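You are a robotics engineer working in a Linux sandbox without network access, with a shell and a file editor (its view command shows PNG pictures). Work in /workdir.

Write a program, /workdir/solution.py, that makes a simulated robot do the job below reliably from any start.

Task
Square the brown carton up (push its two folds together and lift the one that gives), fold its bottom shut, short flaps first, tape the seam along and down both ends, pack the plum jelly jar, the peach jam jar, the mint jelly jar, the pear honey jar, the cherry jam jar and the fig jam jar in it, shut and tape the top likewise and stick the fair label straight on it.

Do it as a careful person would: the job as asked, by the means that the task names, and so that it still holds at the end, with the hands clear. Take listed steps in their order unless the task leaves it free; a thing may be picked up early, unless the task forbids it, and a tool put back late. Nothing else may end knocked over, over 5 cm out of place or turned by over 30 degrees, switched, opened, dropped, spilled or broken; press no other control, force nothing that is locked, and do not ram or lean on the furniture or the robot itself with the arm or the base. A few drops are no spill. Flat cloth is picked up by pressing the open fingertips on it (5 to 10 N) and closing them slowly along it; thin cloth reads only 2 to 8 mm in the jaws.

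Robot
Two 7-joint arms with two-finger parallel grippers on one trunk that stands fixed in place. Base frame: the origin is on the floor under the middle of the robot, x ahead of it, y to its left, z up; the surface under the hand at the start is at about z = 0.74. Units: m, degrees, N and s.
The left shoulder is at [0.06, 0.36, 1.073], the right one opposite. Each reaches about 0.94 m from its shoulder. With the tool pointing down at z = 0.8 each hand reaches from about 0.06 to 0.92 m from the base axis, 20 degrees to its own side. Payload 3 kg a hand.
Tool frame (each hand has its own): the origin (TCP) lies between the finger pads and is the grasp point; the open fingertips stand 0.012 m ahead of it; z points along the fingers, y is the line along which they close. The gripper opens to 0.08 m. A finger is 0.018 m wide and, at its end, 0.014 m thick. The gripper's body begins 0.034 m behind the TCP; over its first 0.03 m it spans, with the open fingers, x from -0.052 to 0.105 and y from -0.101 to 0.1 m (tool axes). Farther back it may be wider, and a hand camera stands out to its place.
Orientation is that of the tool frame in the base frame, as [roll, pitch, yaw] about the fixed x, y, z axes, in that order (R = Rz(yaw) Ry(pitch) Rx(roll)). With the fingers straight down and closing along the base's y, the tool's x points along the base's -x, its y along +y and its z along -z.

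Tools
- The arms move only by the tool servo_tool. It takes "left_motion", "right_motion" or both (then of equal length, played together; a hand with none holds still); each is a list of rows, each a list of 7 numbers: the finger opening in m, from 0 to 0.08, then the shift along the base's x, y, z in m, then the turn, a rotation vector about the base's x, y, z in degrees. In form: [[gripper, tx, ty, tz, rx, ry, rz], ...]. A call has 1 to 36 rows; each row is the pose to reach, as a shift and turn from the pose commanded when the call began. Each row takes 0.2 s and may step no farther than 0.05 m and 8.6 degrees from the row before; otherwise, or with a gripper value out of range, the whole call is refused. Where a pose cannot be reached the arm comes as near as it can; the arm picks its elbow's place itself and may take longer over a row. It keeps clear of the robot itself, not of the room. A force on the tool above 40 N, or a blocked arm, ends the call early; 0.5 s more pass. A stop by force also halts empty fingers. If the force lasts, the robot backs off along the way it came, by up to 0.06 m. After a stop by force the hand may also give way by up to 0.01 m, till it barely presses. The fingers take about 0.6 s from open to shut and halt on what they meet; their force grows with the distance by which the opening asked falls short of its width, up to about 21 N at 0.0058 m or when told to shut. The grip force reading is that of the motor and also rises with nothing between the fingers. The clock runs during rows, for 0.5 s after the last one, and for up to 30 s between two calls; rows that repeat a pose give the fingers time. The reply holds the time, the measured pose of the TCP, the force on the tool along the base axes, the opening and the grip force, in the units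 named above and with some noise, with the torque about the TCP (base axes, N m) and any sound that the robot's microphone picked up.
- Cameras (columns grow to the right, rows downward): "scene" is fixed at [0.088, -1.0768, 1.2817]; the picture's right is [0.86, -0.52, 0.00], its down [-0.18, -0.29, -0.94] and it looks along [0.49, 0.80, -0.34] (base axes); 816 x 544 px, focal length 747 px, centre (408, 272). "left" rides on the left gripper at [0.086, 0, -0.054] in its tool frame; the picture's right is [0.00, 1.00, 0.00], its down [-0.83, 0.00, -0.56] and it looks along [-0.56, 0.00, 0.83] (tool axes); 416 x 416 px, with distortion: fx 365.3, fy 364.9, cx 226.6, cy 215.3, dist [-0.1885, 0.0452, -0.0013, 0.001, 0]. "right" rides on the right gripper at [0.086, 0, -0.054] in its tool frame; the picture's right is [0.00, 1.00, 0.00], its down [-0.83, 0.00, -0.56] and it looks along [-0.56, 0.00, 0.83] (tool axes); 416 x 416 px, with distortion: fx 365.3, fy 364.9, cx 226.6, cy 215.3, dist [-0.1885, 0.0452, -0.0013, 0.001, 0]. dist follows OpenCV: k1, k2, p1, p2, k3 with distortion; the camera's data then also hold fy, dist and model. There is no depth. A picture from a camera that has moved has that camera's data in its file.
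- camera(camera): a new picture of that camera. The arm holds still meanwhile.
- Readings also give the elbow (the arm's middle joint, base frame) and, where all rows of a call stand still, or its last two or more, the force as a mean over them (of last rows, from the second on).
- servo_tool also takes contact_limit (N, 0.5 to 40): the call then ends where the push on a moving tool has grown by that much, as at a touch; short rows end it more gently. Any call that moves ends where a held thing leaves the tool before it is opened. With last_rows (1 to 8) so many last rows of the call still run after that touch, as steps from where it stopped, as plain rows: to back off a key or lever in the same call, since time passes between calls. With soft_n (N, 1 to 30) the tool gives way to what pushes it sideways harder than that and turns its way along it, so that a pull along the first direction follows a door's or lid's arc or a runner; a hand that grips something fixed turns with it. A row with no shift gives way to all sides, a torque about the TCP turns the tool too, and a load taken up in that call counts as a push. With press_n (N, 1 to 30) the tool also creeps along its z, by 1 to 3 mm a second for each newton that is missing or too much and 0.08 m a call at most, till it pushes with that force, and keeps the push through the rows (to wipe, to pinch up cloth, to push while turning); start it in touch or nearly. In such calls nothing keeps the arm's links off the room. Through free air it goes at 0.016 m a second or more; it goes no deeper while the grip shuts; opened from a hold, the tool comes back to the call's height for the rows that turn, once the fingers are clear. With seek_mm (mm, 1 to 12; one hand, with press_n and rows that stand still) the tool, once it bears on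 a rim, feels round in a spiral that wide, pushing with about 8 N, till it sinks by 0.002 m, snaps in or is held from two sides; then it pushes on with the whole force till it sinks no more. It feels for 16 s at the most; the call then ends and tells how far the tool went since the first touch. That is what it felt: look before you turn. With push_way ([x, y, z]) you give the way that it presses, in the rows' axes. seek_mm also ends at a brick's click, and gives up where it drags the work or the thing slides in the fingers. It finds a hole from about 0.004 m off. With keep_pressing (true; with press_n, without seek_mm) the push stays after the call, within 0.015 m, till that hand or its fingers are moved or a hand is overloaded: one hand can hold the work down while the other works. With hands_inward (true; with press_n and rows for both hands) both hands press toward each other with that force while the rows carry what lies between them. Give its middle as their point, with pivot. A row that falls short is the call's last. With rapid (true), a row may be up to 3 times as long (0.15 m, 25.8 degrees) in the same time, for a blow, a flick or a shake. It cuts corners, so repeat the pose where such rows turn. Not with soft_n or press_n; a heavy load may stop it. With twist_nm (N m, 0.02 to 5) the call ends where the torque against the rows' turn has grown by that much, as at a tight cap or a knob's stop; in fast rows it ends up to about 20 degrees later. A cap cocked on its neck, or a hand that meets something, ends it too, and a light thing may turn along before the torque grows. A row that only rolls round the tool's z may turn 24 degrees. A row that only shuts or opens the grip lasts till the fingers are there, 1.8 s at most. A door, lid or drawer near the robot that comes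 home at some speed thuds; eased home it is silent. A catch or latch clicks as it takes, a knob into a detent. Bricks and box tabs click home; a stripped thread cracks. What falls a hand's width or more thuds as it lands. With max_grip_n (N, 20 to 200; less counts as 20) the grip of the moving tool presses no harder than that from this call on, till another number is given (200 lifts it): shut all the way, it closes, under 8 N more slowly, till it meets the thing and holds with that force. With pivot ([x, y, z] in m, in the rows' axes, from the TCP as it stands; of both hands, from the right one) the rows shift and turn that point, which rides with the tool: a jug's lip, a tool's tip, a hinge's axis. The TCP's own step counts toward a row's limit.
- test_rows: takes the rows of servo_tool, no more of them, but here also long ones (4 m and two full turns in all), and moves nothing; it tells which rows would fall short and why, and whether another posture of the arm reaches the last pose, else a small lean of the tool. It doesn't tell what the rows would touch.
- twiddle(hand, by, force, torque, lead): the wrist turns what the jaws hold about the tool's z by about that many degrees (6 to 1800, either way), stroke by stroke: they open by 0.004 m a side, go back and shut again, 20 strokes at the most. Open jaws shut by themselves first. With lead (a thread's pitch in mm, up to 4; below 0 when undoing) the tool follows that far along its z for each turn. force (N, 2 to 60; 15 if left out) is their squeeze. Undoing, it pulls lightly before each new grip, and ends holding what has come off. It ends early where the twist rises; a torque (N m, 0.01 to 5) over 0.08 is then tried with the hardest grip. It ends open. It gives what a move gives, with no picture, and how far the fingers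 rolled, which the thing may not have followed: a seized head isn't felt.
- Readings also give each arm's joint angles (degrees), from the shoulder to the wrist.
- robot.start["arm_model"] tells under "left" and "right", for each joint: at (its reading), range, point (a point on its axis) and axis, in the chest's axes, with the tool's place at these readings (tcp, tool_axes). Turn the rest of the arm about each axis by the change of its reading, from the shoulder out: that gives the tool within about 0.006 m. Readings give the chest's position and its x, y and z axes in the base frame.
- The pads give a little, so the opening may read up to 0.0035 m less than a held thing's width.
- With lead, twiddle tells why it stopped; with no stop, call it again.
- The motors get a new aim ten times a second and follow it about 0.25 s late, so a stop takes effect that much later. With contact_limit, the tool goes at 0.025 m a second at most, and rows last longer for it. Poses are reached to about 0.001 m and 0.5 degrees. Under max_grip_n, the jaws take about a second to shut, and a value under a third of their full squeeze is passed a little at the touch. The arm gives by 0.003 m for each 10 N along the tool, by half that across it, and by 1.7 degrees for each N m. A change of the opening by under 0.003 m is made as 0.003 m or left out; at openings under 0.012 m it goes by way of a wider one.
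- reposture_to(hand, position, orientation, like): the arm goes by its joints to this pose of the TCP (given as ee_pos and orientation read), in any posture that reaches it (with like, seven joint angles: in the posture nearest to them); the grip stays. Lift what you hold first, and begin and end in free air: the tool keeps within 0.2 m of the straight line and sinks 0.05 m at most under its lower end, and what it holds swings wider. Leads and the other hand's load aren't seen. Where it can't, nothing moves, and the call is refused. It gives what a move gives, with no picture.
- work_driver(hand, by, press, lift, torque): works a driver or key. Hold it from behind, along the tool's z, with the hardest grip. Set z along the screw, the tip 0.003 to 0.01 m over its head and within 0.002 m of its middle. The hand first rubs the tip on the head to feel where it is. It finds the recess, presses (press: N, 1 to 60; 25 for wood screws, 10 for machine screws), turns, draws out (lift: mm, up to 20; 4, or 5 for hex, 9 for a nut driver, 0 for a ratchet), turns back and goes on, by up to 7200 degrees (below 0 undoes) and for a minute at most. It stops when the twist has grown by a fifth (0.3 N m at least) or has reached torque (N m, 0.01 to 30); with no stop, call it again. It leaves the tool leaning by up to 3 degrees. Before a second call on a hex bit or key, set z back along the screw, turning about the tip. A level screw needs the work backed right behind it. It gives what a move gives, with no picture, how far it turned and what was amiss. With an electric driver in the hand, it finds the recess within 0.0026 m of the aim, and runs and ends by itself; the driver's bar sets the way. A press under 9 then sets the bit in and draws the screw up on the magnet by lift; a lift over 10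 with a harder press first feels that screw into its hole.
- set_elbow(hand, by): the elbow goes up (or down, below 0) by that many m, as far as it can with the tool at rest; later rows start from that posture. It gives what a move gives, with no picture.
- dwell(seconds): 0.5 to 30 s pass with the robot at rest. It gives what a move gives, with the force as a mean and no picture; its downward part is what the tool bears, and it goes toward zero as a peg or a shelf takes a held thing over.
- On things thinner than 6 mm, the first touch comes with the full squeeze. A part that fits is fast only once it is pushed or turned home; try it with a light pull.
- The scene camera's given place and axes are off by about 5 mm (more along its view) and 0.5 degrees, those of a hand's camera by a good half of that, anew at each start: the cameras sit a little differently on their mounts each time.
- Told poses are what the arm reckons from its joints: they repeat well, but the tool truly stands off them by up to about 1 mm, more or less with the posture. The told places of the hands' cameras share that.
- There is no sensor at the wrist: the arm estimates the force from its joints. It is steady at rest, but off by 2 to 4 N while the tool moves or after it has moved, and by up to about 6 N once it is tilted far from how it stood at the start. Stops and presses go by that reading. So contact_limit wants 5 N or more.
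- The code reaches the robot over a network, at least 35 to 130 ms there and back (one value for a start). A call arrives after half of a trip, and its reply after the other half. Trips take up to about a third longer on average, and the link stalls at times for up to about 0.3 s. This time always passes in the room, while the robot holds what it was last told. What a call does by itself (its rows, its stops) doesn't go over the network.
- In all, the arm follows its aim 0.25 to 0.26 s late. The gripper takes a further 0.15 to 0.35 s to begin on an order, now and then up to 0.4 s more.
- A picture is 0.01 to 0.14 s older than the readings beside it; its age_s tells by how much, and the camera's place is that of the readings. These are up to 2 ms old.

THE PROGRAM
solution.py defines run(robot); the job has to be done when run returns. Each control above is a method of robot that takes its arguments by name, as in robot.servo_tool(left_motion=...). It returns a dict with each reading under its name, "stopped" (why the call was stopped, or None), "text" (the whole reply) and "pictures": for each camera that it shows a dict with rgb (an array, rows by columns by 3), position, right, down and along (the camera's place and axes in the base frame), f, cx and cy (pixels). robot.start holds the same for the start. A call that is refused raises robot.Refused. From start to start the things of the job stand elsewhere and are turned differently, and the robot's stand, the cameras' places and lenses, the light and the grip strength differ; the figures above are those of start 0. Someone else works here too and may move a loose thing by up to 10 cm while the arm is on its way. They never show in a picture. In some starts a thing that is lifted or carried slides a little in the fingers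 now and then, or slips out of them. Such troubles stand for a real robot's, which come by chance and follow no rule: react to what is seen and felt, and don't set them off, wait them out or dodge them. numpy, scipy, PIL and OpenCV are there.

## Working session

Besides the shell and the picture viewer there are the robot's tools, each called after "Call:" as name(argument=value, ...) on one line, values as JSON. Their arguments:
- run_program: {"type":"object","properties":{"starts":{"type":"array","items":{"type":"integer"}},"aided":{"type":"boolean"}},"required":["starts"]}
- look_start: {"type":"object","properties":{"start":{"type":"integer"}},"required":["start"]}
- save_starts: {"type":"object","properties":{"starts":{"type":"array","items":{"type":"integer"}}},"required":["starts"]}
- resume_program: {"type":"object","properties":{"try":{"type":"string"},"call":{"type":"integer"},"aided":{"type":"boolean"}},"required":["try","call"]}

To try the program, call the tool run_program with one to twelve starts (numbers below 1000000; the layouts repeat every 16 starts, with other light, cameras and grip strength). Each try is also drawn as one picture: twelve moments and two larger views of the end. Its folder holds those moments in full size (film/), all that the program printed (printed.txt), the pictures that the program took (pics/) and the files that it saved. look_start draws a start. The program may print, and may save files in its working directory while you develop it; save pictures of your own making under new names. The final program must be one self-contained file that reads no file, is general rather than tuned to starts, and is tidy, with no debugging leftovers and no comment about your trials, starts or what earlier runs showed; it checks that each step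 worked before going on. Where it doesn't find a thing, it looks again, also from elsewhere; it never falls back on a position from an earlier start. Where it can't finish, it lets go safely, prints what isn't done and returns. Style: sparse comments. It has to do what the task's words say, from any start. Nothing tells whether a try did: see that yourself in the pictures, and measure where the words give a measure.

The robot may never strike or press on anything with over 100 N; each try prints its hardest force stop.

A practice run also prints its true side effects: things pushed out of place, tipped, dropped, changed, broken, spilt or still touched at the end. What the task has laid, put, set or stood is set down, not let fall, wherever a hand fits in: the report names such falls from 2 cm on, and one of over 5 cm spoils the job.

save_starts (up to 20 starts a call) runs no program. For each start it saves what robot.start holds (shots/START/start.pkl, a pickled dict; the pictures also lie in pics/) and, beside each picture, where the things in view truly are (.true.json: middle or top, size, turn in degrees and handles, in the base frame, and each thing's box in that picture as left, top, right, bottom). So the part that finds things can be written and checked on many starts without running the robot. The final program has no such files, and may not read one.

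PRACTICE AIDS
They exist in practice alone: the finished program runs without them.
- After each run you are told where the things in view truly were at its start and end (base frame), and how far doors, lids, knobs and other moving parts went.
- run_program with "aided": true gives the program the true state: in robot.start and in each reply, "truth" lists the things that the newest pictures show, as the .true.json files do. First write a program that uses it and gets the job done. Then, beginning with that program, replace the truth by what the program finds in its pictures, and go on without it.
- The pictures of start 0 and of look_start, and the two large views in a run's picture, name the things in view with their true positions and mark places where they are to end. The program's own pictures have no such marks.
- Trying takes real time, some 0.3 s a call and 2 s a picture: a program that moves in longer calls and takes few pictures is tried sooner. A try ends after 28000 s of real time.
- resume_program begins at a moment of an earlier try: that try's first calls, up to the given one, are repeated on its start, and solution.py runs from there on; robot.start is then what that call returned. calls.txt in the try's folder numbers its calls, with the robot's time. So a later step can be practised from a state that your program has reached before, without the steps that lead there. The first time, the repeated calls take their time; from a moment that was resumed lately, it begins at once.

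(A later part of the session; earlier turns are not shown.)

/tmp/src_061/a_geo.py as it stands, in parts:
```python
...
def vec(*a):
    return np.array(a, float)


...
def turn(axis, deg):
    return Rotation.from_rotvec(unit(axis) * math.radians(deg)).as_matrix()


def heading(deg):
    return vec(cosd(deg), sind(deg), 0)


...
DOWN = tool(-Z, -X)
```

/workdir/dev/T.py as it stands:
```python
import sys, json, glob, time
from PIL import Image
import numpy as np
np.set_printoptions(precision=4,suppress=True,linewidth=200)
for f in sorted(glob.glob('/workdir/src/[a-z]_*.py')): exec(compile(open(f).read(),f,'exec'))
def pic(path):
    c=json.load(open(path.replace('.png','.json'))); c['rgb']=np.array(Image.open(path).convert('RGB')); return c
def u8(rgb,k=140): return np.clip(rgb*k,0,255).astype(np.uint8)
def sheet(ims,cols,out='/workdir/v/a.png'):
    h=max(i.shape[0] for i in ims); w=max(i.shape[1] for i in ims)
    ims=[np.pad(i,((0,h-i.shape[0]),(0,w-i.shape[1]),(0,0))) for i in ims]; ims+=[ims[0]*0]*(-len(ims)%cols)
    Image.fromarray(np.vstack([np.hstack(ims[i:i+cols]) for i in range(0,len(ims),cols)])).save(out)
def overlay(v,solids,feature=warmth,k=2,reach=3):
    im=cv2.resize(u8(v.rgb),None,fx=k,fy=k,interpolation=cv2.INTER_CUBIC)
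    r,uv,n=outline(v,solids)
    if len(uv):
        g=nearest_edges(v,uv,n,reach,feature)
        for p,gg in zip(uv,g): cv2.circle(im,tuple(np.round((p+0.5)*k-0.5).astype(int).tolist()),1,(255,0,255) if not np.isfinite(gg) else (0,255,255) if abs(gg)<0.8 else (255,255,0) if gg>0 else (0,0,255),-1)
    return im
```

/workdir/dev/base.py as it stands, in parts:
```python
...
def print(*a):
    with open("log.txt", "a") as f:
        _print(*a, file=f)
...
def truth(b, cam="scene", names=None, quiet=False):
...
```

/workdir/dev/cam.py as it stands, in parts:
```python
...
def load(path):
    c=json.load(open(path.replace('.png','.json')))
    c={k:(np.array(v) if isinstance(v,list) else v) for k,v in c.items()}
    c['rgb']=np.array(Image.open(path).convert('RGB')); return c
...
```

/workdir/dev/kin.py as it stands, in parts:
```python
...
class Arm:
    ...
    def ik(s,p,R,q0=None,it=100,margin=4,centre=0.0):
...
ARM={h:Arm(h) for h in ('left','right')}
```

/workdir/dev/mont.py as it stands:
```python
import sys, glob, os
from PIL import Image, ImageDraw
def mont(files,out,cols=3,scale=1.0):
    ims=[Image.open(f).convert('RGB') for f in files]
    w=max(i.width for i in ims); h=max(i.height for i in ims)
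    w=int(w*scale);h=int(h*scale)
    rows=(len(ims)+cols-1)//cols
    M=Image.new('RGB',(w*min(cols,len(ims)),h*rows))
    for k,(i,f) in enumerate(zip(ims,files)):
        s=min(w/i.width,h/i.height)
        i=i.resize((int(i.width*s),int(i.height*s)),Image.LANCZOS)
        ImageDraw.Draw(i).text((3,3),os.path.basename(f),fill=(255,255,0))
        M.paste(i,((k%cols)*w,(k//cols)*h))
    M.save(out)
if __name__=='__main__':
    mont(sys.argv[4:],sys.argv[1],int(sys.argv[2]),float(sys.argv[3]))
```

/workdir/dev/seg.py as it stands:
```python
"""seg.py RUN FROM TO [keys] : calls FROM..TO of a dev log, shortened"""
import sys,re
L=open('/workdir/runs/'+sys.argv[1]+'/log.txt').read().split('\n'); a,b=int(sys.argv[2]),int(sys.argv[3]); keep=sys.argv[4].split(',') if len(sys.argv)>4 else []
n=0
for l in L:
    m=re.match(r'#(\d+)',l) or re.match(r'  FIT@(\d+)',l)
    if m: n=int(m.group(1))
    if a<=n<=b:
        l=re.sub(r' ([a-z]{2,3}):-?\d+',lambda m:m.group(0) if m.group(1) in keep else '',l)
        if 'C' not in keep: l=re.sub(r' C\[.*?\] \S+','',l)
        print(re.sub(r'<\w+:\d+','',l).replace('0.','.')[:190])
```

```bash
cd /workdir; python - <<'E'
import json,glob
for L in range(10):
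    T=json.load(open(f'runs/014_start{L}/truth.json'))
    print(L,' '.join('%s(%.2f,%.2f)'%(k.split()[0][:5],*t['centre'][:2]) for k,t in T.items() if 'jar' in k or 'label' in k or 'gun' in k or 'leaf' in k or k=='brown carton'))
print({k:t for k,t in T.items() if 'jar' not in k and 'carton' not in k})
E
ls runs/063_start25/ | head -30; ls runs/063_start25/pics | head -12
```

```text
0 brown(0.72,0.00) plum(0.67,0.18) peach(0.77,0.17) mint(0.88,0.12) pear(0.67,-0.37) cherr(0.77,-0.31) fig(0.76,-0.38) fair(0.89,0.28) label(0.92,0.29) red(0.73,-0.52)
1 brown(0.71,-0.05) plum(0.63,0.16) peach(0.73,0.17) mint(0.91,0.11) pear(0.67,-0.33) cherr(0.75,-0.34) fig(0.85,-0.34) fair(0.65,0.32) label(0.68,0.30) red(0.83,-0.50)
2 brown(0.69,-0.03) plum(0.65,0.15) peach(0.76,0.15) mint(0.85,0.15) pear(0.64,-0.35) cherr(0.75,-0.31) fig(0.86,-0.34) fair(0.70,0.27) label(0.73,0.28)
3 brown(0.74,-0.02) plum(0.65,0.18) peach(0.76,0.14) mint(0.87,0.17) pear(0.63,-0.36) cherr(0.75,-0.32) fig(0.88,-0.30) fair(0.77,0.30) label(0.80,0.32)
4 brown(0.76,-0.05) plum(0.64,0.13) peach(0.73,0.14) mint(0.85,0.13) pear(0.63,-0.33) cherr(0.73,-0.34) fig(0.84,-0.37) fair(0.77,0.28) label(0.81,0.29) red(0.76,-0.49)
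5 brown(0.68,-0.08) plum(0.61,0.17) peach(0.70,0.15) mint(0.90,0.12) pear(0.61,-0.31) cherr(0.74,-0.36) fig(0.86,-0.36) fair(0.88,0.29) label(0.91,0.28)
6 brown(0.73,-0.01) plum(0.66,0.17) peach(0.76,0.16) mint(0.86,0.13) pear(0.67,-0.36) cherr(0.75,-0.32) fig(0.86,-0.34) fair(0.80,0.29) label(0.83,0.30)
7 brown(0.73,-0.04) plum(0.65,0.13) peach(0.74,0.13) mint(0.84,0.15) pear(0.61,-0.35) cherr(0.75,-0.33) fig(0.89,-0.32) fair(0.81,0.29) label(0.84,0.30)
8 brown(0.71,-0.07) plum(0.63,0.16) peach(0.74,0.15) mint(0.85,0.14) pear(0.66,-0.35) cherr(0.76,-0.35) fig(0.90,-0.35) fair(0.76,0.27) label(0.79,0.28) red(0.75,-0.52)
9 brown(0.75,-0.03) plum(0.68,0.14) peach(0.77,0.14) mint(0.85,0.14) pear(0.68,-0.34) cherr(0.77,-0.34) fig(0.85,-0.34) fair(0.78,0.27) label(0.81,0.27) red(0.77,-0.47)
{'fair label': {'name': 'fair label', 'centre': [0.778, 0.27, 0.815], 'size': [0.076, 0.1, 0.0], 'yaw': -90.0, 'tilt': 0, 'foot_top_z': [0.814, 0.816]}, 'label feeder': {'name': 'label feeder', 'centre': [0.811, 0.27, 0.777], 'size': [0.12, 0.118, 0.075], 'yaw': -90.0, 'tilt': 0, 'foot_top_z': [0.74, 0.815]}, 'red tape gun': {'name': 'red tape gun', 'centre': [0.768, -0.475, 0.769], 'size': [0.307, 0.125, 0.058], 'yaw': 0.0, 'tilt': 0, 'foot_top_z': [0.74, 0.798], 'handles': [[0.675, -0.492, 0.769]]}}
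calls.txt
film
film.png
fit006.jpg
fit008.jpg
fit051.jpg
fit053.jpg
fit072.jpg
fit074.jpg
fit093.jpg
fit095.jpg
fit114.jpg
fit116.jpg
fit135.jpg
fit137.jpg
fit156.jpg
fit158.jpg
fit177.jpg
fit179.jpg
fit198.jpg
fit200.jpg
fit219.jpg
fit221.jpg
fit240.jpg
fit242.jpg
fit261.jpg
fit263.jpg
log.txt
pics
printed.txt
000_left.json
000_left.png
000_right.json
000_right.png
000_scene.json
000_scene.png
002_left.json
002_left.png
004_right.json
004_right.png
006_left.json
006_left.png
```

View /workdir/runs/063_start25/film.png

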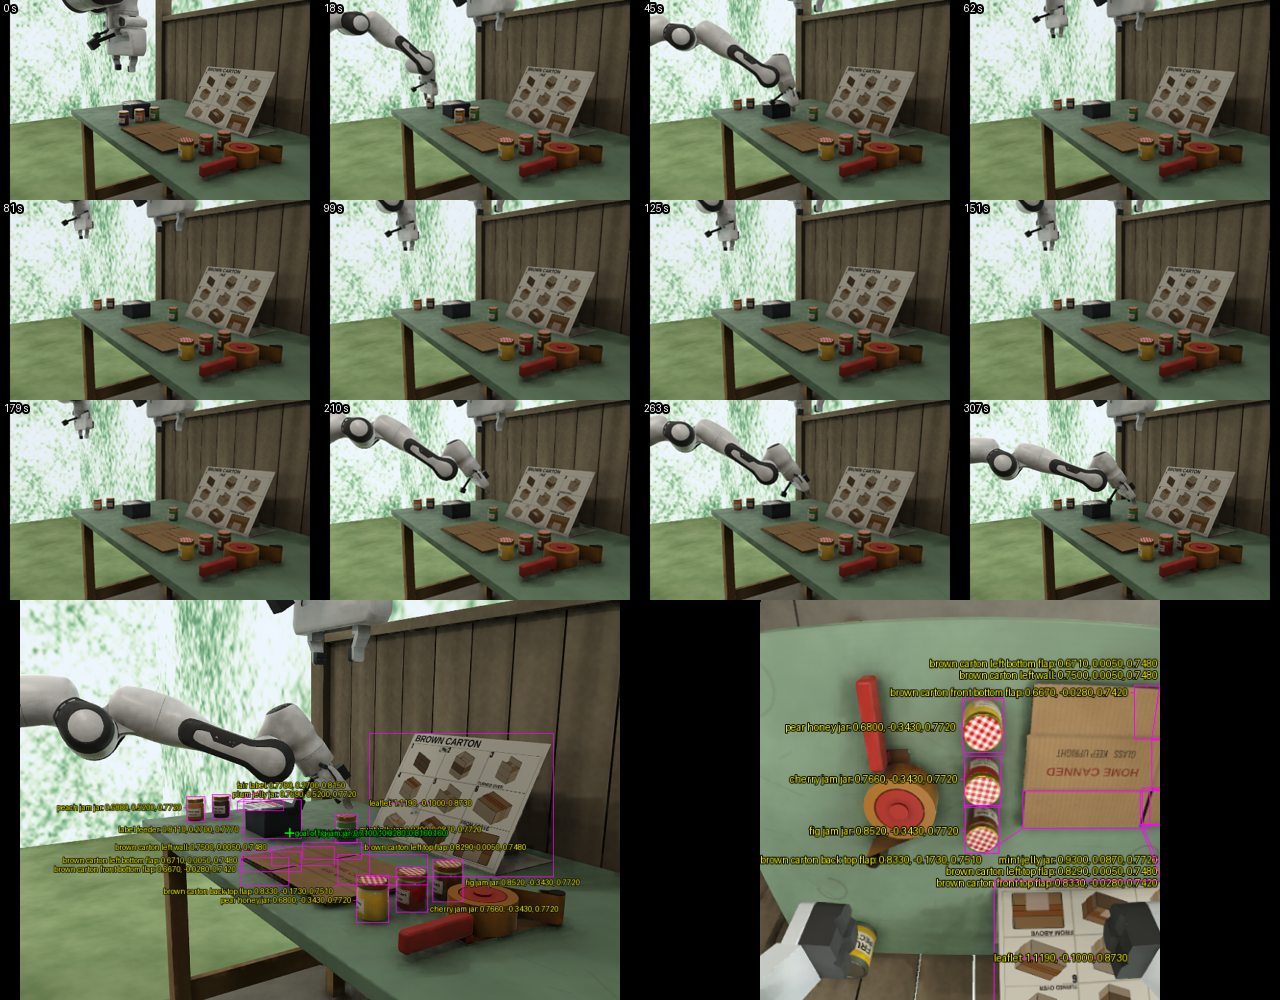

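```bash
cd /workdir; cat > /tmp/r.py <<'E'
import sys; sys.path.insert(0,'/workdir/dev')
exec(open('/workdir/dev/T.py').read())
import kin
A=kin.ARM['left']
def mar(q):
    m=np.minimum(q-A.rng[:,0],A.rng[:,1]-q); m[3]=min(q[3]-25,A.rng[3,1]-q[3]); return m
for flip in (0,1):
  for tilt in (35,45,55,65,75):
    out=[]
    for d in np.arange(0.86,1.0,0.01):
        yaw=-17; p=vec(0.06,0.36,0.80)+d*heading(yaw)
        R=turn(Z,yaw)@turn(Y,-tilt)@DOWN@turn(Z,180*flip)
        q0=np.array([10,70,10,50,-10,40,5-180*flip],float)
        q,e=A.ik(p,R,q0,margin=0)
        if e<5e-4: out=(round(d,2),q.round().astype(int).tolist(),round(mar(q).min()))
    print(flip,tilt,out)
for tilt in (45,55,65):
  for spot in ((0.76,0.52),(0.68,0.52),(0.6,0.52)):
    R=turn(Y,-tilt)@DOWN@turn(Z,180)
    q,e=A.ik(vec(*spot,0.8),R,np.array([10,40,10,100,-10,20,-175.]),margin=0)
    print(tilt,spot,q.round().astype(int).tolist(),round(e*1000,1),round(mar(q).min()))
E
python /tmp/r.py; python - <<'E'
import json
for L in range(10):
    T=json.load(open(f'/workdir/runs/014_start{L}/truth.json'))
    print(L,[ (t['centre'],t['size']) for k,t in T.items() if 'leaf' in k])
E
grep -h leaflet /workdir/shots/*/pics/000_scene.true.json | head -3; python - <<'E'
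import json,glob
for d in sorted(glob.glob('/workdir/shots/*/pics/000_scene.true.json')):
    T=json.load(open(d)); T=T if isinstance(T,list) else T.get('things',T)
    print(d.split('/')[3],[(t['centre'],t['size'],t['yaw']) for t in T if 'leaf' in t['name']])
E
```

```text
0 35 (np.float64(0.89), [13, 82, 8, 38, -12, 26, 5], 13)
0 45 (np.float64(0.9), [14, 86, 7, 36, -13, 14, 6], 11)
0 55 (np.float64(0.9), [15, 89, 3, 36, -13, 0, 9], 10)
0 65 (np.float64(0.89), [17, 91, -6, 37, -8, -14, 13], 8)
0 75 (np.float64(0.87), [21, 94, -13, 39, 2, -28, 12], 5)
1 35 (np.float64(0.89), [13, 82, 8, 38, -12, 26, -176], 13)
1 45 (np.float64(0.9), [14, 86, 7, 36, -13, 14, -174], 11)
1 55 (np.float64(0.9), [15, 89, 3, 36, -13, 0, -171], 10)
1 65 (np.float64(0.89), [17, 91, -6, 37, -8, -14, -167], 8)
1 75 (np.float64(0.87), [21, 94, -13, 39, 2, -28, -168], 5)
45 (0.76, 0.52) [-30, 52, 13, 108, -20, -21, -184] 0.1 12
45 (0.68, 0.52) [-29, 45, 8, 124, -24, -32, -180] 0.0 1
45 (0.6, 0.52) [-55, 43, 32, 139, -8, -33, -209] 9.5 0
55 (0.76, 0.52) [-39, 59, 26, 108, -11, -33, -202] 0.1 0
55 (0.68, 0.52) [-53, 54, 34, 124, -13, -33, -209] 19.1 0
55 (0.6, 0.52) [-66, 50, 38, 137, -21, -33, -209] 34.3 0
65 (0.76, 0.52) [-51, 68, 38, 105, -21, -33, -209] 23.0 0
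65 (0.68, 0.52) [-64, 64, 41, 121, -29, -33, -209] 40.9 0
65 (0.6, 0.52) [-78, 63, 42, 133, -40, -33, -209] 53.3 0
0 []
1 []
2 []
3 []
4 []
5 []
6 []
7 []
8 []
9 []
0 []
1 []
10 []
11 []
12 []
13 []
14 []
15 []
2 []
3 []
4 []
5 []
6 []
7 []
8 []
9 []
```

```bash
cd /workdir; python dev/seg.py 063_start19 28 62 | grep -v scan | cut -c1-150; echo; python dev/seg.py 063_start16 303 335 | grep -v scan| cut -c1-150; echo; python dev/seg.py 063_start18 274 283 C| cut -c1-190;  python dev/seg.py 063_start17 243 250 C| cut -c1-190
```

```text
#28 37s put_down:768 | l [.68,.52,.798] F[2,1,0] o.0742 m60/2  
#29 38s put_down:770 | l [.68,.52,.824] F[1,1,0] o.0742 m63/2  
#30 40s put_down:771 | l [.679,.52,.898] F[1,1,-1] o.0742 m67/4  
#31 42s take_jar:842 | l [.849,.17,.885] F[1,0,0] o.0742 m47/2 
#33 44s take_jar:845 | l [.872,.166,.828] F[0,2,-1] o.0742 m36/2 
#34 46s take_jar:846 | l [.872,.166,.798] F[0,0,1] o.0742 m32/2 
#35 47s shut:537 | l [.872,.166,.798] F[0,0,0] o.0000 m32/2 
!!! TROUBLE in making room round the carton: the fingers missed a jar
#36 49s let_go:755 | r [.6,-.35,1.21] F[1,1,0] o.0799 m71/4 
#37 49s let_go:756 | r [.6,-.35,1.21] F[1,1,0] o.0799 m71/4 
#38 51s let_go:755 | l [.855,.17,.844] F[1,-1,-1] o.0151 m42/2 
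#39 53s let_go:756 | l [.856,.17,1.08] F[1,2,-1] o.0151 m37/4 
#40 56s reposture:545 | l [.58,.32,1.1] F[1,-1,0] o.0151 m53/4 q[-8,-6,12,121,1,65,3]  
#41 57s reposture:545 | r [.58,-.45,1.1] F[1,1,1] o.0799 m54/4 q[-1,-5,-8,120,-1,65,-9]  
  FIT@51 [.7708 .2962] [28.3] share [.71, .39] sd [.6 .6] [1.] err [-2.2 -3.8] dyaw .3 
  FIT@53 [ .7518 -.5093] [-9.6] share [.84] sd [1.  .4] [.3] err [ 1.3 -1.9] dyaw -.6 
#54 70s take_jar:842 | l [.887,.193,.898] F[0,0,-1] o.0742 m44/2 
#56 72s take_jar:845 | l [.926,.186,.828] F[1,3,-1] o.0742 m23/4 
#57 74s take_jar:846 | l [.926,.186,.798] F[1,1,-1] o.0742 m17/4 
#58 75s shut:537 | l [.926,.186,.798] F[1,1,-1] o.0518 m17/4 
#59 77s park_jars:868 | l [.925,.186,.898] F[0,0,-2] o.0518 m30/4 
#60 80s put_down:766 | l [.6,.521,.819] F[1,1,-2] o.0518 m12/6  
#61 82s lower:524 | l [.601,.52,.799] F[0,1,-1] o.0518 m10/6 q[-36,34,12,137,-22,-23,-5]  
#62 83s put_down:768 | l [.601,.52,.799] F[0,1,0] o.0738 m10/6 q[-36,34,12,137,-22,-23,-5]  

#303 543s name_jars:909 | l [.635,.594,.968] F[1,0,0] o.0800 m65/4  
#305 545s name_jars:909 | r [.631,-.794,.968] F[-2,0,0] o.0798 m57/4  
#307 548s take_jar:842 | l [.757,.522,.865] F[1,1,0] o.0739 m55/2  
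#309 549s take_jar:845 | l [.758,.522,.828] F[2,2,2] o.0739 m51/2  
#310 551s take_jar:846 | l [.757,.522,.817] F[2,1,2] o.0739 m50/2  
    TEXT stopped in row 1 (left hand): the force on the tool changed by as much as was asked; the commanded pose now lies on the row's line, as far al
!!! TROUBLE in packing the jars: stopped in row 1 (left hand): the force on the tool changed by as much as was asked; the commanded pose now lies on t
#311 553s let_go:755 | r [.631,-.794,1.018] F[-2,0,-1] o.0798 m53/4  
#312 554s let_go:756 | r [.631,-.794,1.08] F[-2,0,-1] o.0798 m47/4  
#313 555s let_go:755 | l [.757,.522,.866] F[0,2,0] o.0800 m55/2  
#314 557s let_go:756 | l [.757,.522,1.08] F[1,2,-1] o.0800 m47/4  
#315 559s reposture:545 | l [.58,.32,1.1] F[0,1,0] o.0800 m53/4 q[-11,-6,15,121,2,65,3] 
#316 562s reposture:545 | r [.58,-.45,1.1] F[-1,0,0] o.0798 m54/4 q[-5,-5,-5,120,0,65,-9] 
#317 564s overlook:803 | l [.566,.053,1.15] F[2,2,1] o.0800 m74/4 | r [.566,-.249,1.151] F[-1,-1,0] o.0798 m58/4 
  FIT@319 [ .6708 -.0977] [ -8.3  91.2 -61.8 -64.2 -67.2 -67.3] share [.76] sd [.3 .2] [.2 .4 1.  2.7 .4 .4] err [-1.4 -.5] dyaw -.3 
#320 567s empty_slots:888 | l [.58,.321,1.1] F[2,1,0] o.0800 m53/4 | r [.58,-.451,1.1] F[-2,0,0] o.0798 m54/4 
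#329 577s name_jars:909 | l [.63,.574,.969] F[0,1,0] o.0800 m62/4  
#331 580s name_jars:909 | r [.63,-.794,.97] F[0,0,-1] o.0798 m57/4  
#333 583s take_jar:842 | l [.74,.464,.866] F[0,1,2] o.0739 m60/2  
#335 584s take_jar:845 | l [.739,.464,.828] F[0,0,-1] o.0739 m56/2  

#274 500s reposture:545 | r [.661,-.265,1.002] F[-3,0,1] o.0799 m62/4 q[-27,27,19,112,75,81,-136]  C[.671,-.171,.859] -5.0/90
#275 502s turn_over:1046 | l [.684,.0,.847] F[-2,-1,-2] o.0799 m39/2 | r [.667,-.193,.847] F[-2,-1,1] o.0799 m52/2  C[.671,-.171,.859] -5.0/90
#276 504s turn_over:1047 | l [.684,-.008,.847] F[-2,8,1] o.0799 m38/2 | r [.669,-.186,.847] F[-2,-9,1] o.0799 m52/2  C[.671,-.171,.859] -5.0/90
#277 506s turn_over:1048 | l [.685,-.008,.911] F[-3,5,-3] o.0799 m46/2 | r [.669,-.186,.912] F[-1,-8,0] o.0799 m60/2  C[.671,-.171,.924] -5.0/90
#278 512s turn_over:1049 | l [.684,-.008,.912] F[-2,8,-2] o.0799 m49/2 | r [.669,-.186,.912] F[-2,-8,0] o.0799 m61/2  C[.669,-.171,.896] 175.0/90
#279 515s turn_over:1050 | l [.693,-.057,.816] F[-2,6,-1] o.0799 m32/2 | r [.669,-.234,.816] F[-1,-9,0] o.0799 m50/2  C[.67,-.219,.8] 172.0/90
#280 518s turn_over:1051 | l [.693,-.05,.808] F[-2,-2,0] o.0799 m31/2 | r [.666,-.245,.804] F[-1,0,2] o.0799 m48/2  C[.669,-.22,.787] 172.0/90
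    TEXT the left wrist leant on something, up to 23 N
    TEXT stopped in row 9 (left hand): the arm was blocked (hand on something outside); the commanded pose is now the measured one
!!! TROUBLE in turning the carton over: stopped in row 9 (left hand): the arm was blocked (hand on something outside); the commanded pose is now the measured one
#281 519s let_go:755 | r [.659,-.293,.811] F[-2,0,0] o.0799 m50/2  C[.669,-.22,.787] 172.0/90
#282 520s let_go:756 | r [.659,-.294,1.062] F[-1,-1,0] o.0799 m60/4  C[.669,-.22,.787] 172.0/90
    TEXT the left wrist leant on something, up to 5 N
#283 522s let_go:755 | l [.697,-.018,.818] F[-2,-1,-2] o.0799 m33/2  C[.669,-.22,.787] 172.0/90
    TEXT the left wrist leant on something, up to 53 N
    TEXT stopped in row 3 (left hand): the arm was blocked; the commanded pose is now the measured one
  FIT@244 [ .6784 -.1454] [-8.7 91.2  .2  .1  1.4  .9] share [.94, .55, .29] sd [.3 .2] [.2 .2 .4 .8 .5 .4] err [-2.2 -. ] dyaw -.7  C[.671,-.219,.787] 172.0/90
#245 423s settle:1002 | l [.69,-.07,.967] F[0,0,-1] o.0498 m40/4 | r [.58,-.45,1.1] F[0,0,1] o.0800 m54/4  C[.671,-.219,.787] 172.0/90
#246 425s settle:1003 | l [.691,-.07,.888] F[0,0,-1] o.0498 m43/4  C[.671,-.219,.787] 172.0/90
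#247 426s shut:537 | l [.691,-.07,.888] F[0,-1,1] o.0033 m43/4  C[.671,-.218,.788] 172.0/90
#248 428s settle:1005 | l [.691,-.025,.903] F[0,-1,-2] o.0033 m53/4  C[.673,-.174,.803] 172.0/90
#249 429s release_flap:989 | l [.691,-.024,.902] F[1,-1,-2] o.0033 m53/4  C[.672,-.172,.802] 172.0/90
#250 430s lower:524 | l [.691,-.025,.888] F[1,1,-1] o.0033 m53/4  C[.673,-.173,.787] 172.0/90
```

```bash
cd /workdir; ls runs/043_start0/pics | grep png | head -20; ls runs/043_start0/film; grep -h "leant" runs/06*/log.txt | sort | uniq -c; grep -n "leant" runs/06*/log.txt | cut -c1-120
```

```text
257_scene.png
259_scene.png
261_scene.png
263_scene.png
265_scene.png
267_scene.png
270_scene.png
271_left.png
272_right.png
00_354s.png
01_363s.png
02_363s.png
03_366s.png
04_368s.png
05_370s.png
06_370s.png
07_372s.png
08_374s.png
09_377s.png
10_377s.png
11_379s.png
      1     TEXT the left wrist leant on something, up to 10 N
      1     TEXT the left wrist leant on something, up to 23 N
      2     TEXT the left wrist leant on something, up to 27 N
      1     TEXT the left wrist leant on something, up to 5 N
      1     TEXT the left wrist leant on something, up to 53 N
      1     TEXT the left wrist leant on something, up to 9 N
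runs/063_start18/log.txt:269:    TEXT the left wrist leant on something, up to 23 N
runs/063_start18/log.txt:274:    TEXT the left wrist leant on something, up to 5 N
runs/063_start18/log.txt:276:    TEXT the left wrist leant on something, up to 53 N
runs/063_start18/log.txt:279:    TEXT the left wrist leant on something, up to 9 N
runs/063_start20/log.txt:224:    TEXT the left wrist leant on something, up to 10 N
runs/063_start24/log.txt:225:    TEXT the left wrist leant on something, up to 27 N
runs/063_start24/log.txt:227:    TEXT the left wrist leant on something, up to 27 N
```

```bash
cd /workdir; sed -n 219,230p runs/063_start24/log.txt | cut -c1-200;  sed -n 221,226p runs/063_start20/log.txt | cut -c1-200; python - <<'E'
from PIL import Image
ims=[Image.open(f'/workdir/runs/043_start0/pics/{n}_scene.png').crop((60,60,660,500)) for n in (259,267)]
o=Image.new('RGB',(1200,440)); [o.paste(i,(600*k,0)) for k,i in enumerate(ims)]; o=o.resize((1500,550)); o.save('/workdir/v/a.png')
E
```

```text
#233 402s turn_over:1046 | l [0.687,0.004,0.847] F[0,0,-3] o0.0795 m38/2 | r [0.666,-0.188,0.847] F[0,4,-4] o0.0801 m53/2  C[0.67,-0.167,0.859] -6.0/90 bbf:91 btf:2 bw:89 fbf:90 ftf:1 lbf:94 rbf:94
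#234 404s turn_over:1047 | l [0.687,-0.004,0.846] F[2,8,-3] o0.0795 m37/2 | r [0.668,-0.181,0.847] F[0,-2,-2] o0.0801 m53/2  C[0.671,-0.167,0.859] -6.0/90 bbf:91 btf:2 bw:89 fbf:90 ftf:1 lbf:94 rbf:94
#235 405s turn_over:1048 | l [0.687,-0.004,0.91] F[0,6,-4] o0.0798 m45/2 | r [0.668,-0.181,0.912] F[1,-3,-4] o0.0801 m62/2  C[0.671,-0.167,0.924] -6.0/90 bbf:90 btf:2 bw:89 fbf:90 ftf:1 lbf:94 rbf:94
#236 412s turn_over:1049 | l [0.688,-0.003,0.911] F[1,6,-4] o0.0795 m48/2 | r [0.668,-0.18,0.912] F[1,-1,-3] o0.0801 m62/2  C[0.668,-0.166,0.896] 174.0/90 bbf:90 btf:2 bw:89 fbf:90 ftf:1 lbf:94 rbf:93
#237 414s turn_over:1050 | l [0.694,-0.056,0.814] F[1,6,-4] o0.0795 m32/2 | r [0.668,-0.233,0.816] F[-1,-4,0] o0.0801 m50/2  C[0.669,-0.219,0.8] 172.0/91 bbf:90 btf:2 bw:89 fbf:90 ftf:1 lbf:94 rbf:92
#238 417s turn_over:1051 | l [0.689,-0.053,0.806] F[0,0,-4] o0.0795 m31/2 | r [0.666,-0.245,0.804] F[2,5,-2] o0.0801 m48/2  C[0.668,-0.22,0.787] 172.0/90 bbf:90 btf:2 bw:89 fbf:90 ftf:1 lbf:94 rbf:92
    TEXT the left wrist leant on something, up to 27 N
#239 419s turn_over:1052 | l [0.703,0.023,1.012] F[0,-1,-4] o0.0795 m57/2 | r [0.656,-0.312,1.012] F[2,2,-2] o0.0801 m61/4  C[0.668,-0.22,0.787] 172.0/90 bbf:90 btf:2 bw:89 fbf:90 ftf:1 ltf:0 lw:91
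    TEXT the left wrist leant on something, up to 27 N
#240 421s reposture:545<turn_over:1055 | l [0.575,0.006,1.175] F[2,0,-1] o0.0795 m63/4 q[24,12,12,88,-2,80,-19]  C[0.668,-0.22,0.787] 172.0/90 btf:2 fbf:90 ftf:1 lbf:94 ltf:0 lw:91 rw:91
#241 424s reposture:545<turn_over:1055 | r [0.575,-0.295,1.176] F[0,0,-2] o0.0801 m62/4 q[19,-8,-11,112,-2,76,-47]  C[0.668,-0.22,0.787] 172.0/90 btf:2 bw:89 ftf:1 ltf:0 rw:91
#242 425s overlook:803<see_box:822 | l [0.575,0.005,1.223] F[1,0,-2] o0.0795 m54/4 | r [0.574,-0.296,1.223] F[2,0,-3] o0.0801 m68/4  C[0.668,-0.22,0.787] 172.0/90 btf:2 ftf:1 ltf:0
#236 398s scan:778<search:782 | r [0.6,-0.35,1.16] F[1,-1,0] o0.0794 m63/4  C[0.697,-0.123,0.859] 13.0/90 bbf:90 bw:93 fbf:90 lbf:94 ltf:0 lw:87 rbf:94
#238 400s scan:778<search:782 | r [0.601,-0.55,1.16] F[0,-1,-1] o0.0794 m71/4  C[0.697,-0.123,0.859] 13.0/90 bbf:90 bw:93 fbf:90 lbf:94 ltf:0 lw:87 rbf:94
#240 403s scan:778<search:782 | r [0.601,-0.17,1.163] F[2,1,5] o0.0794 m71/4  C[0.697,-0.122,0.859] 13.0/90 bbf:89 bw:93 fbf:88 lbf:94 ltf:0 lw:87 rbf:94
    TEXT the left wrist leant on something, up to 10 N
    TEXT stopped in row 9 (left hand): the arm was blocked (hand on something outside); the commanded pose is now the measured one
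!!! TROUBLE in taping the bottom: stopped in row 9 (left hand): the arm was blocked (hand on something outside); the commanded pose is now the measured one
```

View /workdir/v/a.png

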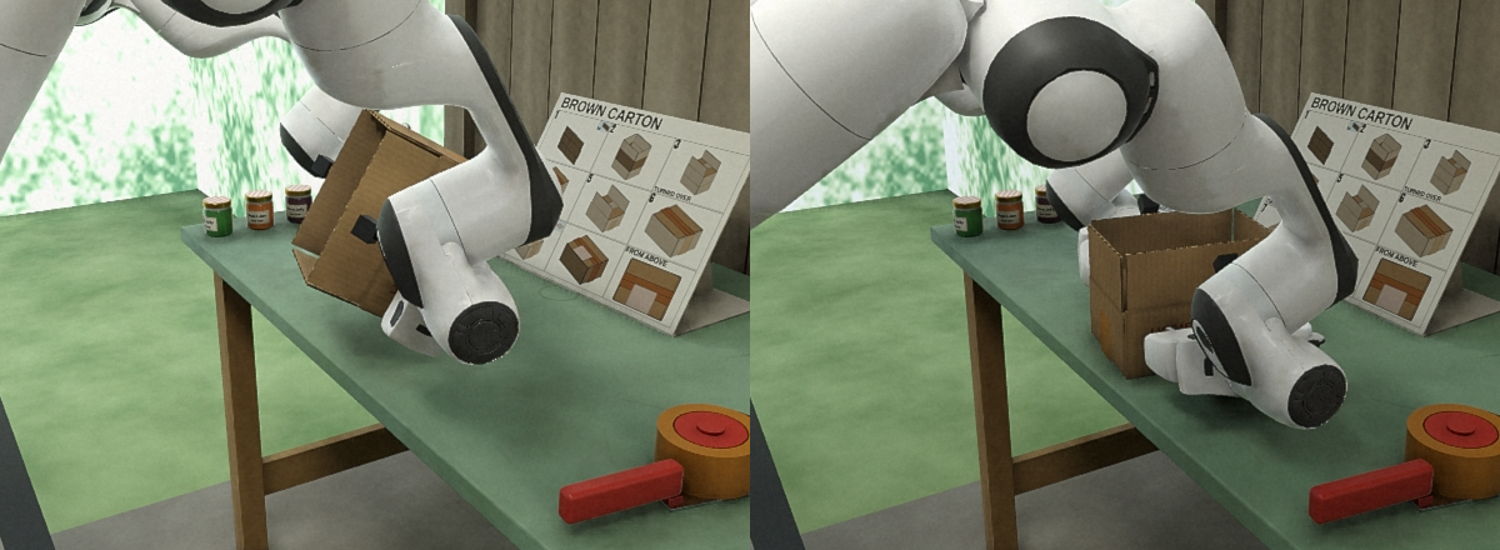

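```bash
cd /workdir; python dev/seg.py 063_start18 474 492 | cut -c1-200; for s in 16 17 19 22 24; do grep -A1 "peel_label\|held_label" runs/063_start$s/log.txt | grep -v "^--" | cut -c1-150 | sed -n 2,14p | grep -v "1187\|1189\|reposture"; echo; done
```

```text
#474 891s wait:541 | l [.566,.054,1.15] F[1,-1,1] o.0799 m74/4 | r [.566,-.246,1.15] F[0,-2,1] o.0799 m58/4 
=== STEP 12 sticking the label on, after call 474, real 1900 s
#475 893s overlook:803 | l [.567,.054,1.15] F[2,-1,1] o.0799 m74/4 | r [.567,-.247,1.151] F[1,-1,0] o.0799 m58/4 
  FIT@477 [ .6725 -.0964] [-7.2 88.8 9.  9.  9.  9. ] share [.88] sd [.3 .2] [.2 .3 8.  8.  8.  8. ] err [-.3  .1] dyaw -.2 
#478 896s stick_label:1238 | l [.579,.32,1.1] F[0,0,1] o.0799 m53/4 | r [.58,-.449,1.1] F[0,0,0] o.0799 m54/4 
#479 896s stick_label:1243 | r [.58,-.45,1.1] F[0,0,0] o.0799 m54/4 
#480 898s peel_label:1182 | l [.638,.271,.976] F[-1,0,0] o.0799 m57/4 
  FIT@481 [.6994 .2808] [19.8] share [.99] sd [.3 .3] [.4] err [-.6  .8] dyaw -.2 
#482 899s peel_label:1190 | l [.596,.244,.972] F[0,0,-1] o.0299 m49/4 
#483 903s reposture:545 | l [.615,.25,.893] F[2,1,2] o.0299 m42/4 q[19,15,-7,132,-116,26,52] 
#484 905s peel_label:1192 | l [.661,.267,.828] F[1,2,-1] o.0299 m40/5 
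#485 907s shut:537 | l [.663,.267,.833] F[2,-1,1] o.0004 m40/5 
    TEXT stopped in row 1 (left hand): the force on the tool passed its limit at 40 N (the readings are from after the stop); the commanded pose is now the measured one
!!! TROUBLE in sticking the label on: stopped in row 1 (left hand): the force on the tool passed its limit at 40 N (the readings are from after the stop); the commanded pose is now the measu
#486 908s let_go:755 | r [.58,-.45,1.15] F[-1,-1,0] o.0799 m60/4 
#487 909s let_go:756 | r [.58,-.45,1.15] F[-1,0,0] o.0799 m60/4 
#488 910s let_go:755 | l [.626,.254,.864] F[3,2,0] o.0151 m43/5 
#489 913s let_go:756 | l [.627,.254,1.079] F[2,0,0] o.0151 m39/4 
#490 916s reposture:545 | l [.58,.32,1.1] F[-1,0,0] o.0151 m53/4 q[-6,-6,10,121,1,65,3]  
#491 917s reposture:545 | r [.58,-.45,1.1] F[0,0,2] o.0799 m54/4 q[-14,-5,4,120,0,65,-10] 
#492 920s overlook:803 | l [.567,.054,1.151] F[0,1,0] o.0799 m74/4 | r [.567,-.247,1.151] F[1,-2,1] o.0799 m58/4 
  FIT@512 [0.8878 0.276 ] [23.3] share [0.99] sd [0.3 0.3] [0.4] err [-2.2 -1. ] dyaw -0.7 
#513 924s peel_label:1190<stick_label:1247 | l [0.788,0.232,0.973] F[1,1,1] o0.0304 m48/4  C[0.663,-0.171,0.787] 172.0/90 bbf:90 btf:90 bw:91 ltf:90 l
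#515 929s peel_label:1192<stick_label:1247 | l [0.85,0.26,0.828] F[1,1,3] o0.0304 m44/2  C[0.663,-0.171,0.787] 172.0/90 bbf:90 btf:90 bw:91 lw:89
#516 930s shut:537<peel_label:1193 | l [0.852,0.26,0.836] F[4,1,10] o0.0000 m45/2  C[0.663,-0.171,0.787] 172.0/90 bbf:90 btf:90 bw:91 lw:89
#517 934s peel_label:1194<stick_label:1247 | l [0.864,0.266,0.882] F[-1,0,0] o0.0002 m47/2  C[0.663,-0.171,0.787] 172.0/90 btf:90 bw:91 ltf:90 lw:89
#518 935s peel_label:1195<stick_label:1247 | l [0.859,0.263,0.924] F[2,2,0] o0.0002 m52/2  C[0.663,-0.171,0.787] 172.0/90 btf:90 bw:91 ltf:90 lw:89
#519 936s peel_label:1196<stick_label:1247 | l [0.844,0.257,0.964] F[0,0,-1] o0.0002 m58/2  C[0.663,-0.171,0.787] 172.0/90 btf:90 bw:91 ltf:90 lw:89
#520 940s held_label:1203<stick_label:1248 | l [0.658,-0.062,0.928] F[0,0,2] o0.0002 m60/5  C[0.663,-0.171,0.787] 172.0/90 bbf:90 btf:90 bw:91 ftf:90 
#521 943s held_label:1205<stick_label:1248 | r [0.708,-0.12,1.04] F[-2,0,-1] o0.0800 m60/4  C[0.663,-0.171,0.787] 172.0/90 bbf:90 btf:90 bw:91 ftf:90 
  FIT@522 [ 0.0037 -0.0017] [-0.3  7.4] share [0.89, 0.89, 0.88] sd [0.4 0.5] [0.5 0.5] held [ 0.0037 -0.0017 -0.3209  7.3585]  C[0.663,-0.171,0.787] 

  FIT@432 [0.6434 0.3134] [-17.3] share [0.99] sd [0.3 0.3] [0.4] err [-1.6 -1.6] dyaw -0.3 
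#433 774s peel_label:1190<stick_label:1247 | l [0.54,0.346,0.973] F[-1,-1,-3] o0.0298 m35/4  C[0.663,-0.173,0.787] 171.0/90 bw:92 ftf:90
#435 781s peel_label:1192<stick_label:1247 | l [0.604,0.325,0.828] F[0,1,0] o0.0298 m11/5 q[-79,69,66,132,-152,26,-9]  C[0.663,-0.173,0.787] 171.0/90 
#436 782s shut:537<peel_label:1193 | l [0.606,0.325,0.835] F[3,-1,14] o0.0004 m10/5 q[-80,70,66,132,-153,26,-9]  C[0.663,-0.173,0.787] 171.0/90 bbf:90
#437 785s peel_label:1194<stick_label:1247 | l [0.618,0.321,0.882] F[0,0,-2] o0.0001 m31/5  C[0.663,-0.173,0.787] 171.0/90 bbf:90 btf:90 bw:92 ftf:90 
#438 787s peel_label:1195<stick_label:1247 | l [0.614,0.323,0.924] F[1,-1,-2] o0.0001 m39/5  C[0.663,-0.173,0.787] 171.0/90 bbf:90 btf:90 bw:92 ftf:90
#439 788s peel_label:1196<stick_label:1247 | l [0.598,0.328,0.964] F[0,-1,-1] o0.0001 m37/4  C[0.663,-0.173,0.787] 171.0/90 btf:90 bw:92 ftf:90 rtf:90
#440 791s held_label:1203<stick_label:1248 | l [0.659,-0.063,0.928] F[2,0,-1] o0.0001 m39/2  C[0.663,-0.173,0.787] 171.0/90 bbf:90 btf:90 bw:92 ftf:90
#441 795s held_label:1205<stick_label:1248 | r [0.707,-0.124,1.04] F[-1,0,1] o0.0798 m61/4  C[0.663,-0.173,0.787] 171.0/90 bbf:90 btf:90 bw:92 ftf:90 
  FIT@442 [0.0017 0.0017] [0.7 7.9] share [0.88, 0.88, 0.88] sd [0.4 0.5] [0.5 0.5] held [0.0017 0.0017 0.6766 7.9344]  C[0.663,-0.173,0.787] 171.0/90

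  FIT@473 [0.7732 0.2985] [28.3] share [0.97] sd [0.3 0.3] [0.5] err [ 0.2 -1.5] dyaw 0.3 
#474 860s peel_label:1190<stick_label:1247 | l [0.677,0.246,0.972] F[1,1,0] o0.0302 m67/4  C[0.666,-0.175,0.787] 173.0/90 bbf:90 btf:90 bw:89 ltf:90 r
#476 866s peel_label:1192<stick_label:1247 | l [0.737,0.279,0.828] F[1,-1,-2] o0.0302 m52/5  C[0.666,-0.175,0.787] 173.0/90 bbf:90 btf:90 bw:89 lbf:90
#477 867s shut:537<peel_label:1193 | l [0.738,0.278,0.836] F[-1,0,12] o0.0004 m52/5  C[0.666,-0.175,0.787] 173.0/90 bbf:90 btf:90 bw:89 ltf:90 lw:91 r
#478 870s peel_label:1194<stick_label:1247 | l [0.75,0.286,0.882] F[0,1,-2] o0.0004 m64/2  C[0.666,-0.175,0.787] 173.0/90 bbf:90 btf:90 bw:89 ltf:90 l
#479 872s peel_label:1195<stick_label:1247 | l [0.745,0.283,0.924] F[0,0,-1] o0.0004 m63/4  C[0.666,-0.175,0.787] 173.0/90 bbf:90 btf:90 bw:89 ftf:90 
#480 873s peel_label:1196<stick_label:1247 | l [0.73,0.275,0.964] F[1,1,-2] o0.0004 m59/4  C[0.666,-0.175,0.787] 173.0/90 bbf:90 btf:90 bw:89 ftf:90 l
#481 876s held_label:1203<stick_label:1248 | l [0.661,-0.066,0.928] F[0,2,-1] o0.0004 m60/5  C[0.666,-0.175,0.787] 173.0/90 bbf:90 btf:90 bw:89 ftf:90
#482 880s held_label:1205<stick_label:1248 | r [0.712,-0.123,1.041] F[1,1,0] o0.0799 m59/4  C[0.666,-0.175,0.787] 173.0/90 bbf:90 btf:90 bw:89 ftf:90 
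  FIT@483 [0.0006 0.0006] [0.  7.3] share [0.85, 0.85, 0.86] sd [0.4 0.6] [0.5 0.5] held [0.0006 0.0006 0.0128 7.3237]  C[0.666,-0.175,0.787] 173.0/90

  FIT@456 [0.7952 0.2895] [18.] share [0.97] sd [0.3 0.2] [0.4] err [0.2 0.5] dyaw 0.0 
#457 843s peel_label:1190<stick_label:1247 | l [0.691,0.255,0.973] F[2,0,-1] o0.0299 m69/2  C[0.661,-0.169,0.787] 173.0/90 bbf:90 btf:90 bw:89 ltf:90 
#459 848s peel_label:1192<stick_label:1247 | l [0.757,0.277,0.828] F[0,-1,2] o0.0299 m44/5  C[0.661,-0.169,0.787] 173.0/90 bbf:90 btf:90 bw:89 lbf:90 
#460 850s shut:537<peel_label:1193 | l [0.759,0.277,0.833] F[2,0,7] o0.0004 m44/5  C[0.661,-0.169,0.787] 173.0/90 bbf:90 btf:90 bw:89 lbf:90 ltf:90 lw
#461 853s peel_label:1194<stick_label:1247 | l [0.771,0.282,0.882] F[1,-1,1] o0.0004 m57/6  C[0.661,-0.169,0.787] 173.0/90 bbf:90 btf:90 bw:89 ltf:90 
#462 855s peel_label:1195<stick_label:1247 | l [0.766,0.28,0.924] F[0,0,0] o0.0004 m56/6  C[0.661,-0.169,0.787] 173.0/90 bbf:90 btf:90 bw:89 ltf:90 lw
#463 855s peel_label:1196<stick_label:1247 | l [0.75,0.276,0.962] F[-1,1,0] o0.0004 m56/6  C[0.661,-0.169,0.787] 173.0/90 bbf:90 btf:90 bw:89 ftf:90 l
#464 859s held_label:1203<stick_label:1248 | l [0.658,-0.059,0.927] F[0,-2,0] o0.0004 m60/5  C[0.661,-0.169,0.787] 173.0/90 bbf:90 btf:90 bw:89 ftf:90
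#465 862s held_label:1205<stick_label:1248 | r [0.707,-0.117,1.04] F[0,2,-1] o0.0796 m60/4  C[0.661,-0.169,0.787] 173.0/90 bbf:90 btf:90 bw:89 ftf:90 
  FIT@466 [-0.0056  0.0001] [0.1 8.5] share [0.85, 0.85, 0.85] sd [0.5 0.5] [0.5 0.5] held [-0.0056  0.0001  0.083   8.472 ]  C[0.661,-0.169,0.787] 17

  FIT@438 [0.7624 0.2726] [18.8] share [0.97] sd [0.3 0.3] [0.4] err [0.4 0.6] dyaw -0.2 
#439 788s peel_label:1190<stick_label:1247 | l [0.659,0.237,0.973] F[2,0,-1] o0.0297 m63/4  C[0.66,-0.171,0.787] 173.0/90 bbf:90 btf:90 bw:89 ltf:90 r
#441 793s peel_label:1192<stick_label:1247 | l [0.724,0.259,0.828] F[0,0,0] o0.0297 m45/5  C[0.66,-0.171,0.787] 173.0/90 bbf:90 btf:90 bw:89 lbf:90 lt
#442 795s shut:537<peel_label:1193 | l [0.725,0.259,0.836] F[0,-1,14] o0.0003 m45/5  C[0.66,-0.171,0.787] 173.0/90 bbf:90 btf:90 bw:89 lbf:90 ltf:90 r
#443 798s peel_label:1194<stick_label:1247 | l [0.738,0.264,0.881] F[1,-2,0] o0.0003 m56/6  C[0.66,-0.171,0.787] 173.0/90 bbf:90 btf:90 bw:89 ltf:90 l
#444 800s peel_label:1195<stick_label:1247 | l [0.733,0.262,0.923] F[0,-1,0] o0.0003 m56/6  C[0.66,-0.171,0.787] 173.0/90 bbf:90 btf:90 bw:89 ltf:90 r
#445 800s peel_label:1196<stick_label:1247 | l [0.717,0.258,0.962] F[2,-1,0] o0.0003 m56/6  C[0.66,-0.171,0.787] 173.0/90 bbf:90 btf:90 bw:89 ltf:90 r
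#446 804s held_label:1203<stick_label:1248 | l [0.656,-0.062,0.928] F[2,0,-1] o0.0003 m63/5  C[0.66,-0.171,0.787] 173.0/90 bbf:90 btf:90 bw:89 ftf:90 
#447 807s held_label:1205<stick_label:1248 | r [0.706,-0.118,1.04] F[1,-1,-2] o0.0801 m60/4  C[0.66,-0.171,0.787] 173.0/90 bbf:90 btf:90 bw:89 ftf:90 
  FIT@448 [-0.0008 -0.    ] [0.5 8.3] share [0.89, 0.88, 0.88] sd [0.4 0.5] [0.5 0.5] held [-0.0008 -0.      0.5179  8.3445]  C[0.66,-0.171,0.787] 173
```

```bash
cd /workdir; grep -h -B1 "shut:[0-9]*<peel_label" runs/05[6-9]*/log.txt runs/06[0-2]*/log.txt | cut -c1-110; grep -n "at(-0.063" /tmp/src_061/f_job.py; ls runs/053_start0/pics | grep png; ls runs/054_start0/pics | grep png
```

```text
475_left.png
477_right.png
478_left.png
480_right.png
481_left.png
483_right.png
485_right.png
487_right.png
489_right.png
490_left.pngls: cannot access 'runs/054_start0/pics': No such file or directory
```

```bash
cd /workdir; grep -h -A3 "label:" runs/05[6-9]*/log.txt runs/06[0-2]*/log.txt | grep -B1 "shut:" | cut -c1-110; grep -n "\-0.06" /tmp/src_061/f_job.py; python dev/mont.py v/a.png 3 1.2 runs/053_start0/pics/{477,480,483,485,487,489}_right.png
```

```text
#439 804s stick_label:1135 | l [0.845,0.259,0.834] F[-14,0,11] o0.0307 m45/2  C[0.662,-0.173,0.787] 173.0/90 b
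#440 806s shut:513<stick_label:1136 | l [0.85,0.261,0.83] F[2,1,3] o0.0000 m44/2  C[0.662,-0.173,0.787] 173.0/
--
#439 802s stick_label:1135 | l [0.848,0.261,0.829] F[1,-1,1] o0.0302 m45/2  C[0.662,-0.175,0.787] 172.0/90 bbf
#440 804s shut:513<stick_label:1136 | l [0.848,0.26,0.837] F[-5,1,12] o0.0004 m45/2  C[0.662,-0.175,0.787] 172
--
#455 856s stick_label:1136 | l [0.733,0.278,0.831] F[2,-1,-1] o0.0304 m52/5  C[0.664,-0.171,0.787] 172.0/90 bb
#456 857s shut:513<stick_label:1137 | l [0.734,0.278,0.835] F[1,-1,8] o0.0010 m52/5  C[0.664,-0.171,0.787] 172
--
#524 954s stick_label:1136 | l [0.837,0.305,0.831] F[2,3,0] o0.0304 m18/6  C[0.666,-0.173,0.787] 172.0/90 bbf:
#525 955s shut:513<stick_label:1137 | l [0.839,0.305,0.837] F[2,2,8] o0.0005 m18/6  C[0.666,-0.173,0.787] 172.
--
#652 1232s stick_label:1136 | l [0.768,0.274,0.83] F[0,-3,-3] o0.0298 m53/5  C[0.665,-0.172,0.787] 172.0/90 bb
#653 1234s shut:513<stick_label:1137 | l [0.77,0.275,0.835] F[2,-3,4] o0.0003 m53/5  C[0.665,-0.172,0.787] 172
461:        self.go("left", feeder(-0.066, 0.02, 40), feeder(-0.035, -0.001, 40), feeder(-0.035, 0.0075, 40), step=0.012)
471:        self.go("left", carton(-0.047, 0.027), carton(-0.061, 0.032), step=0.004)
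```

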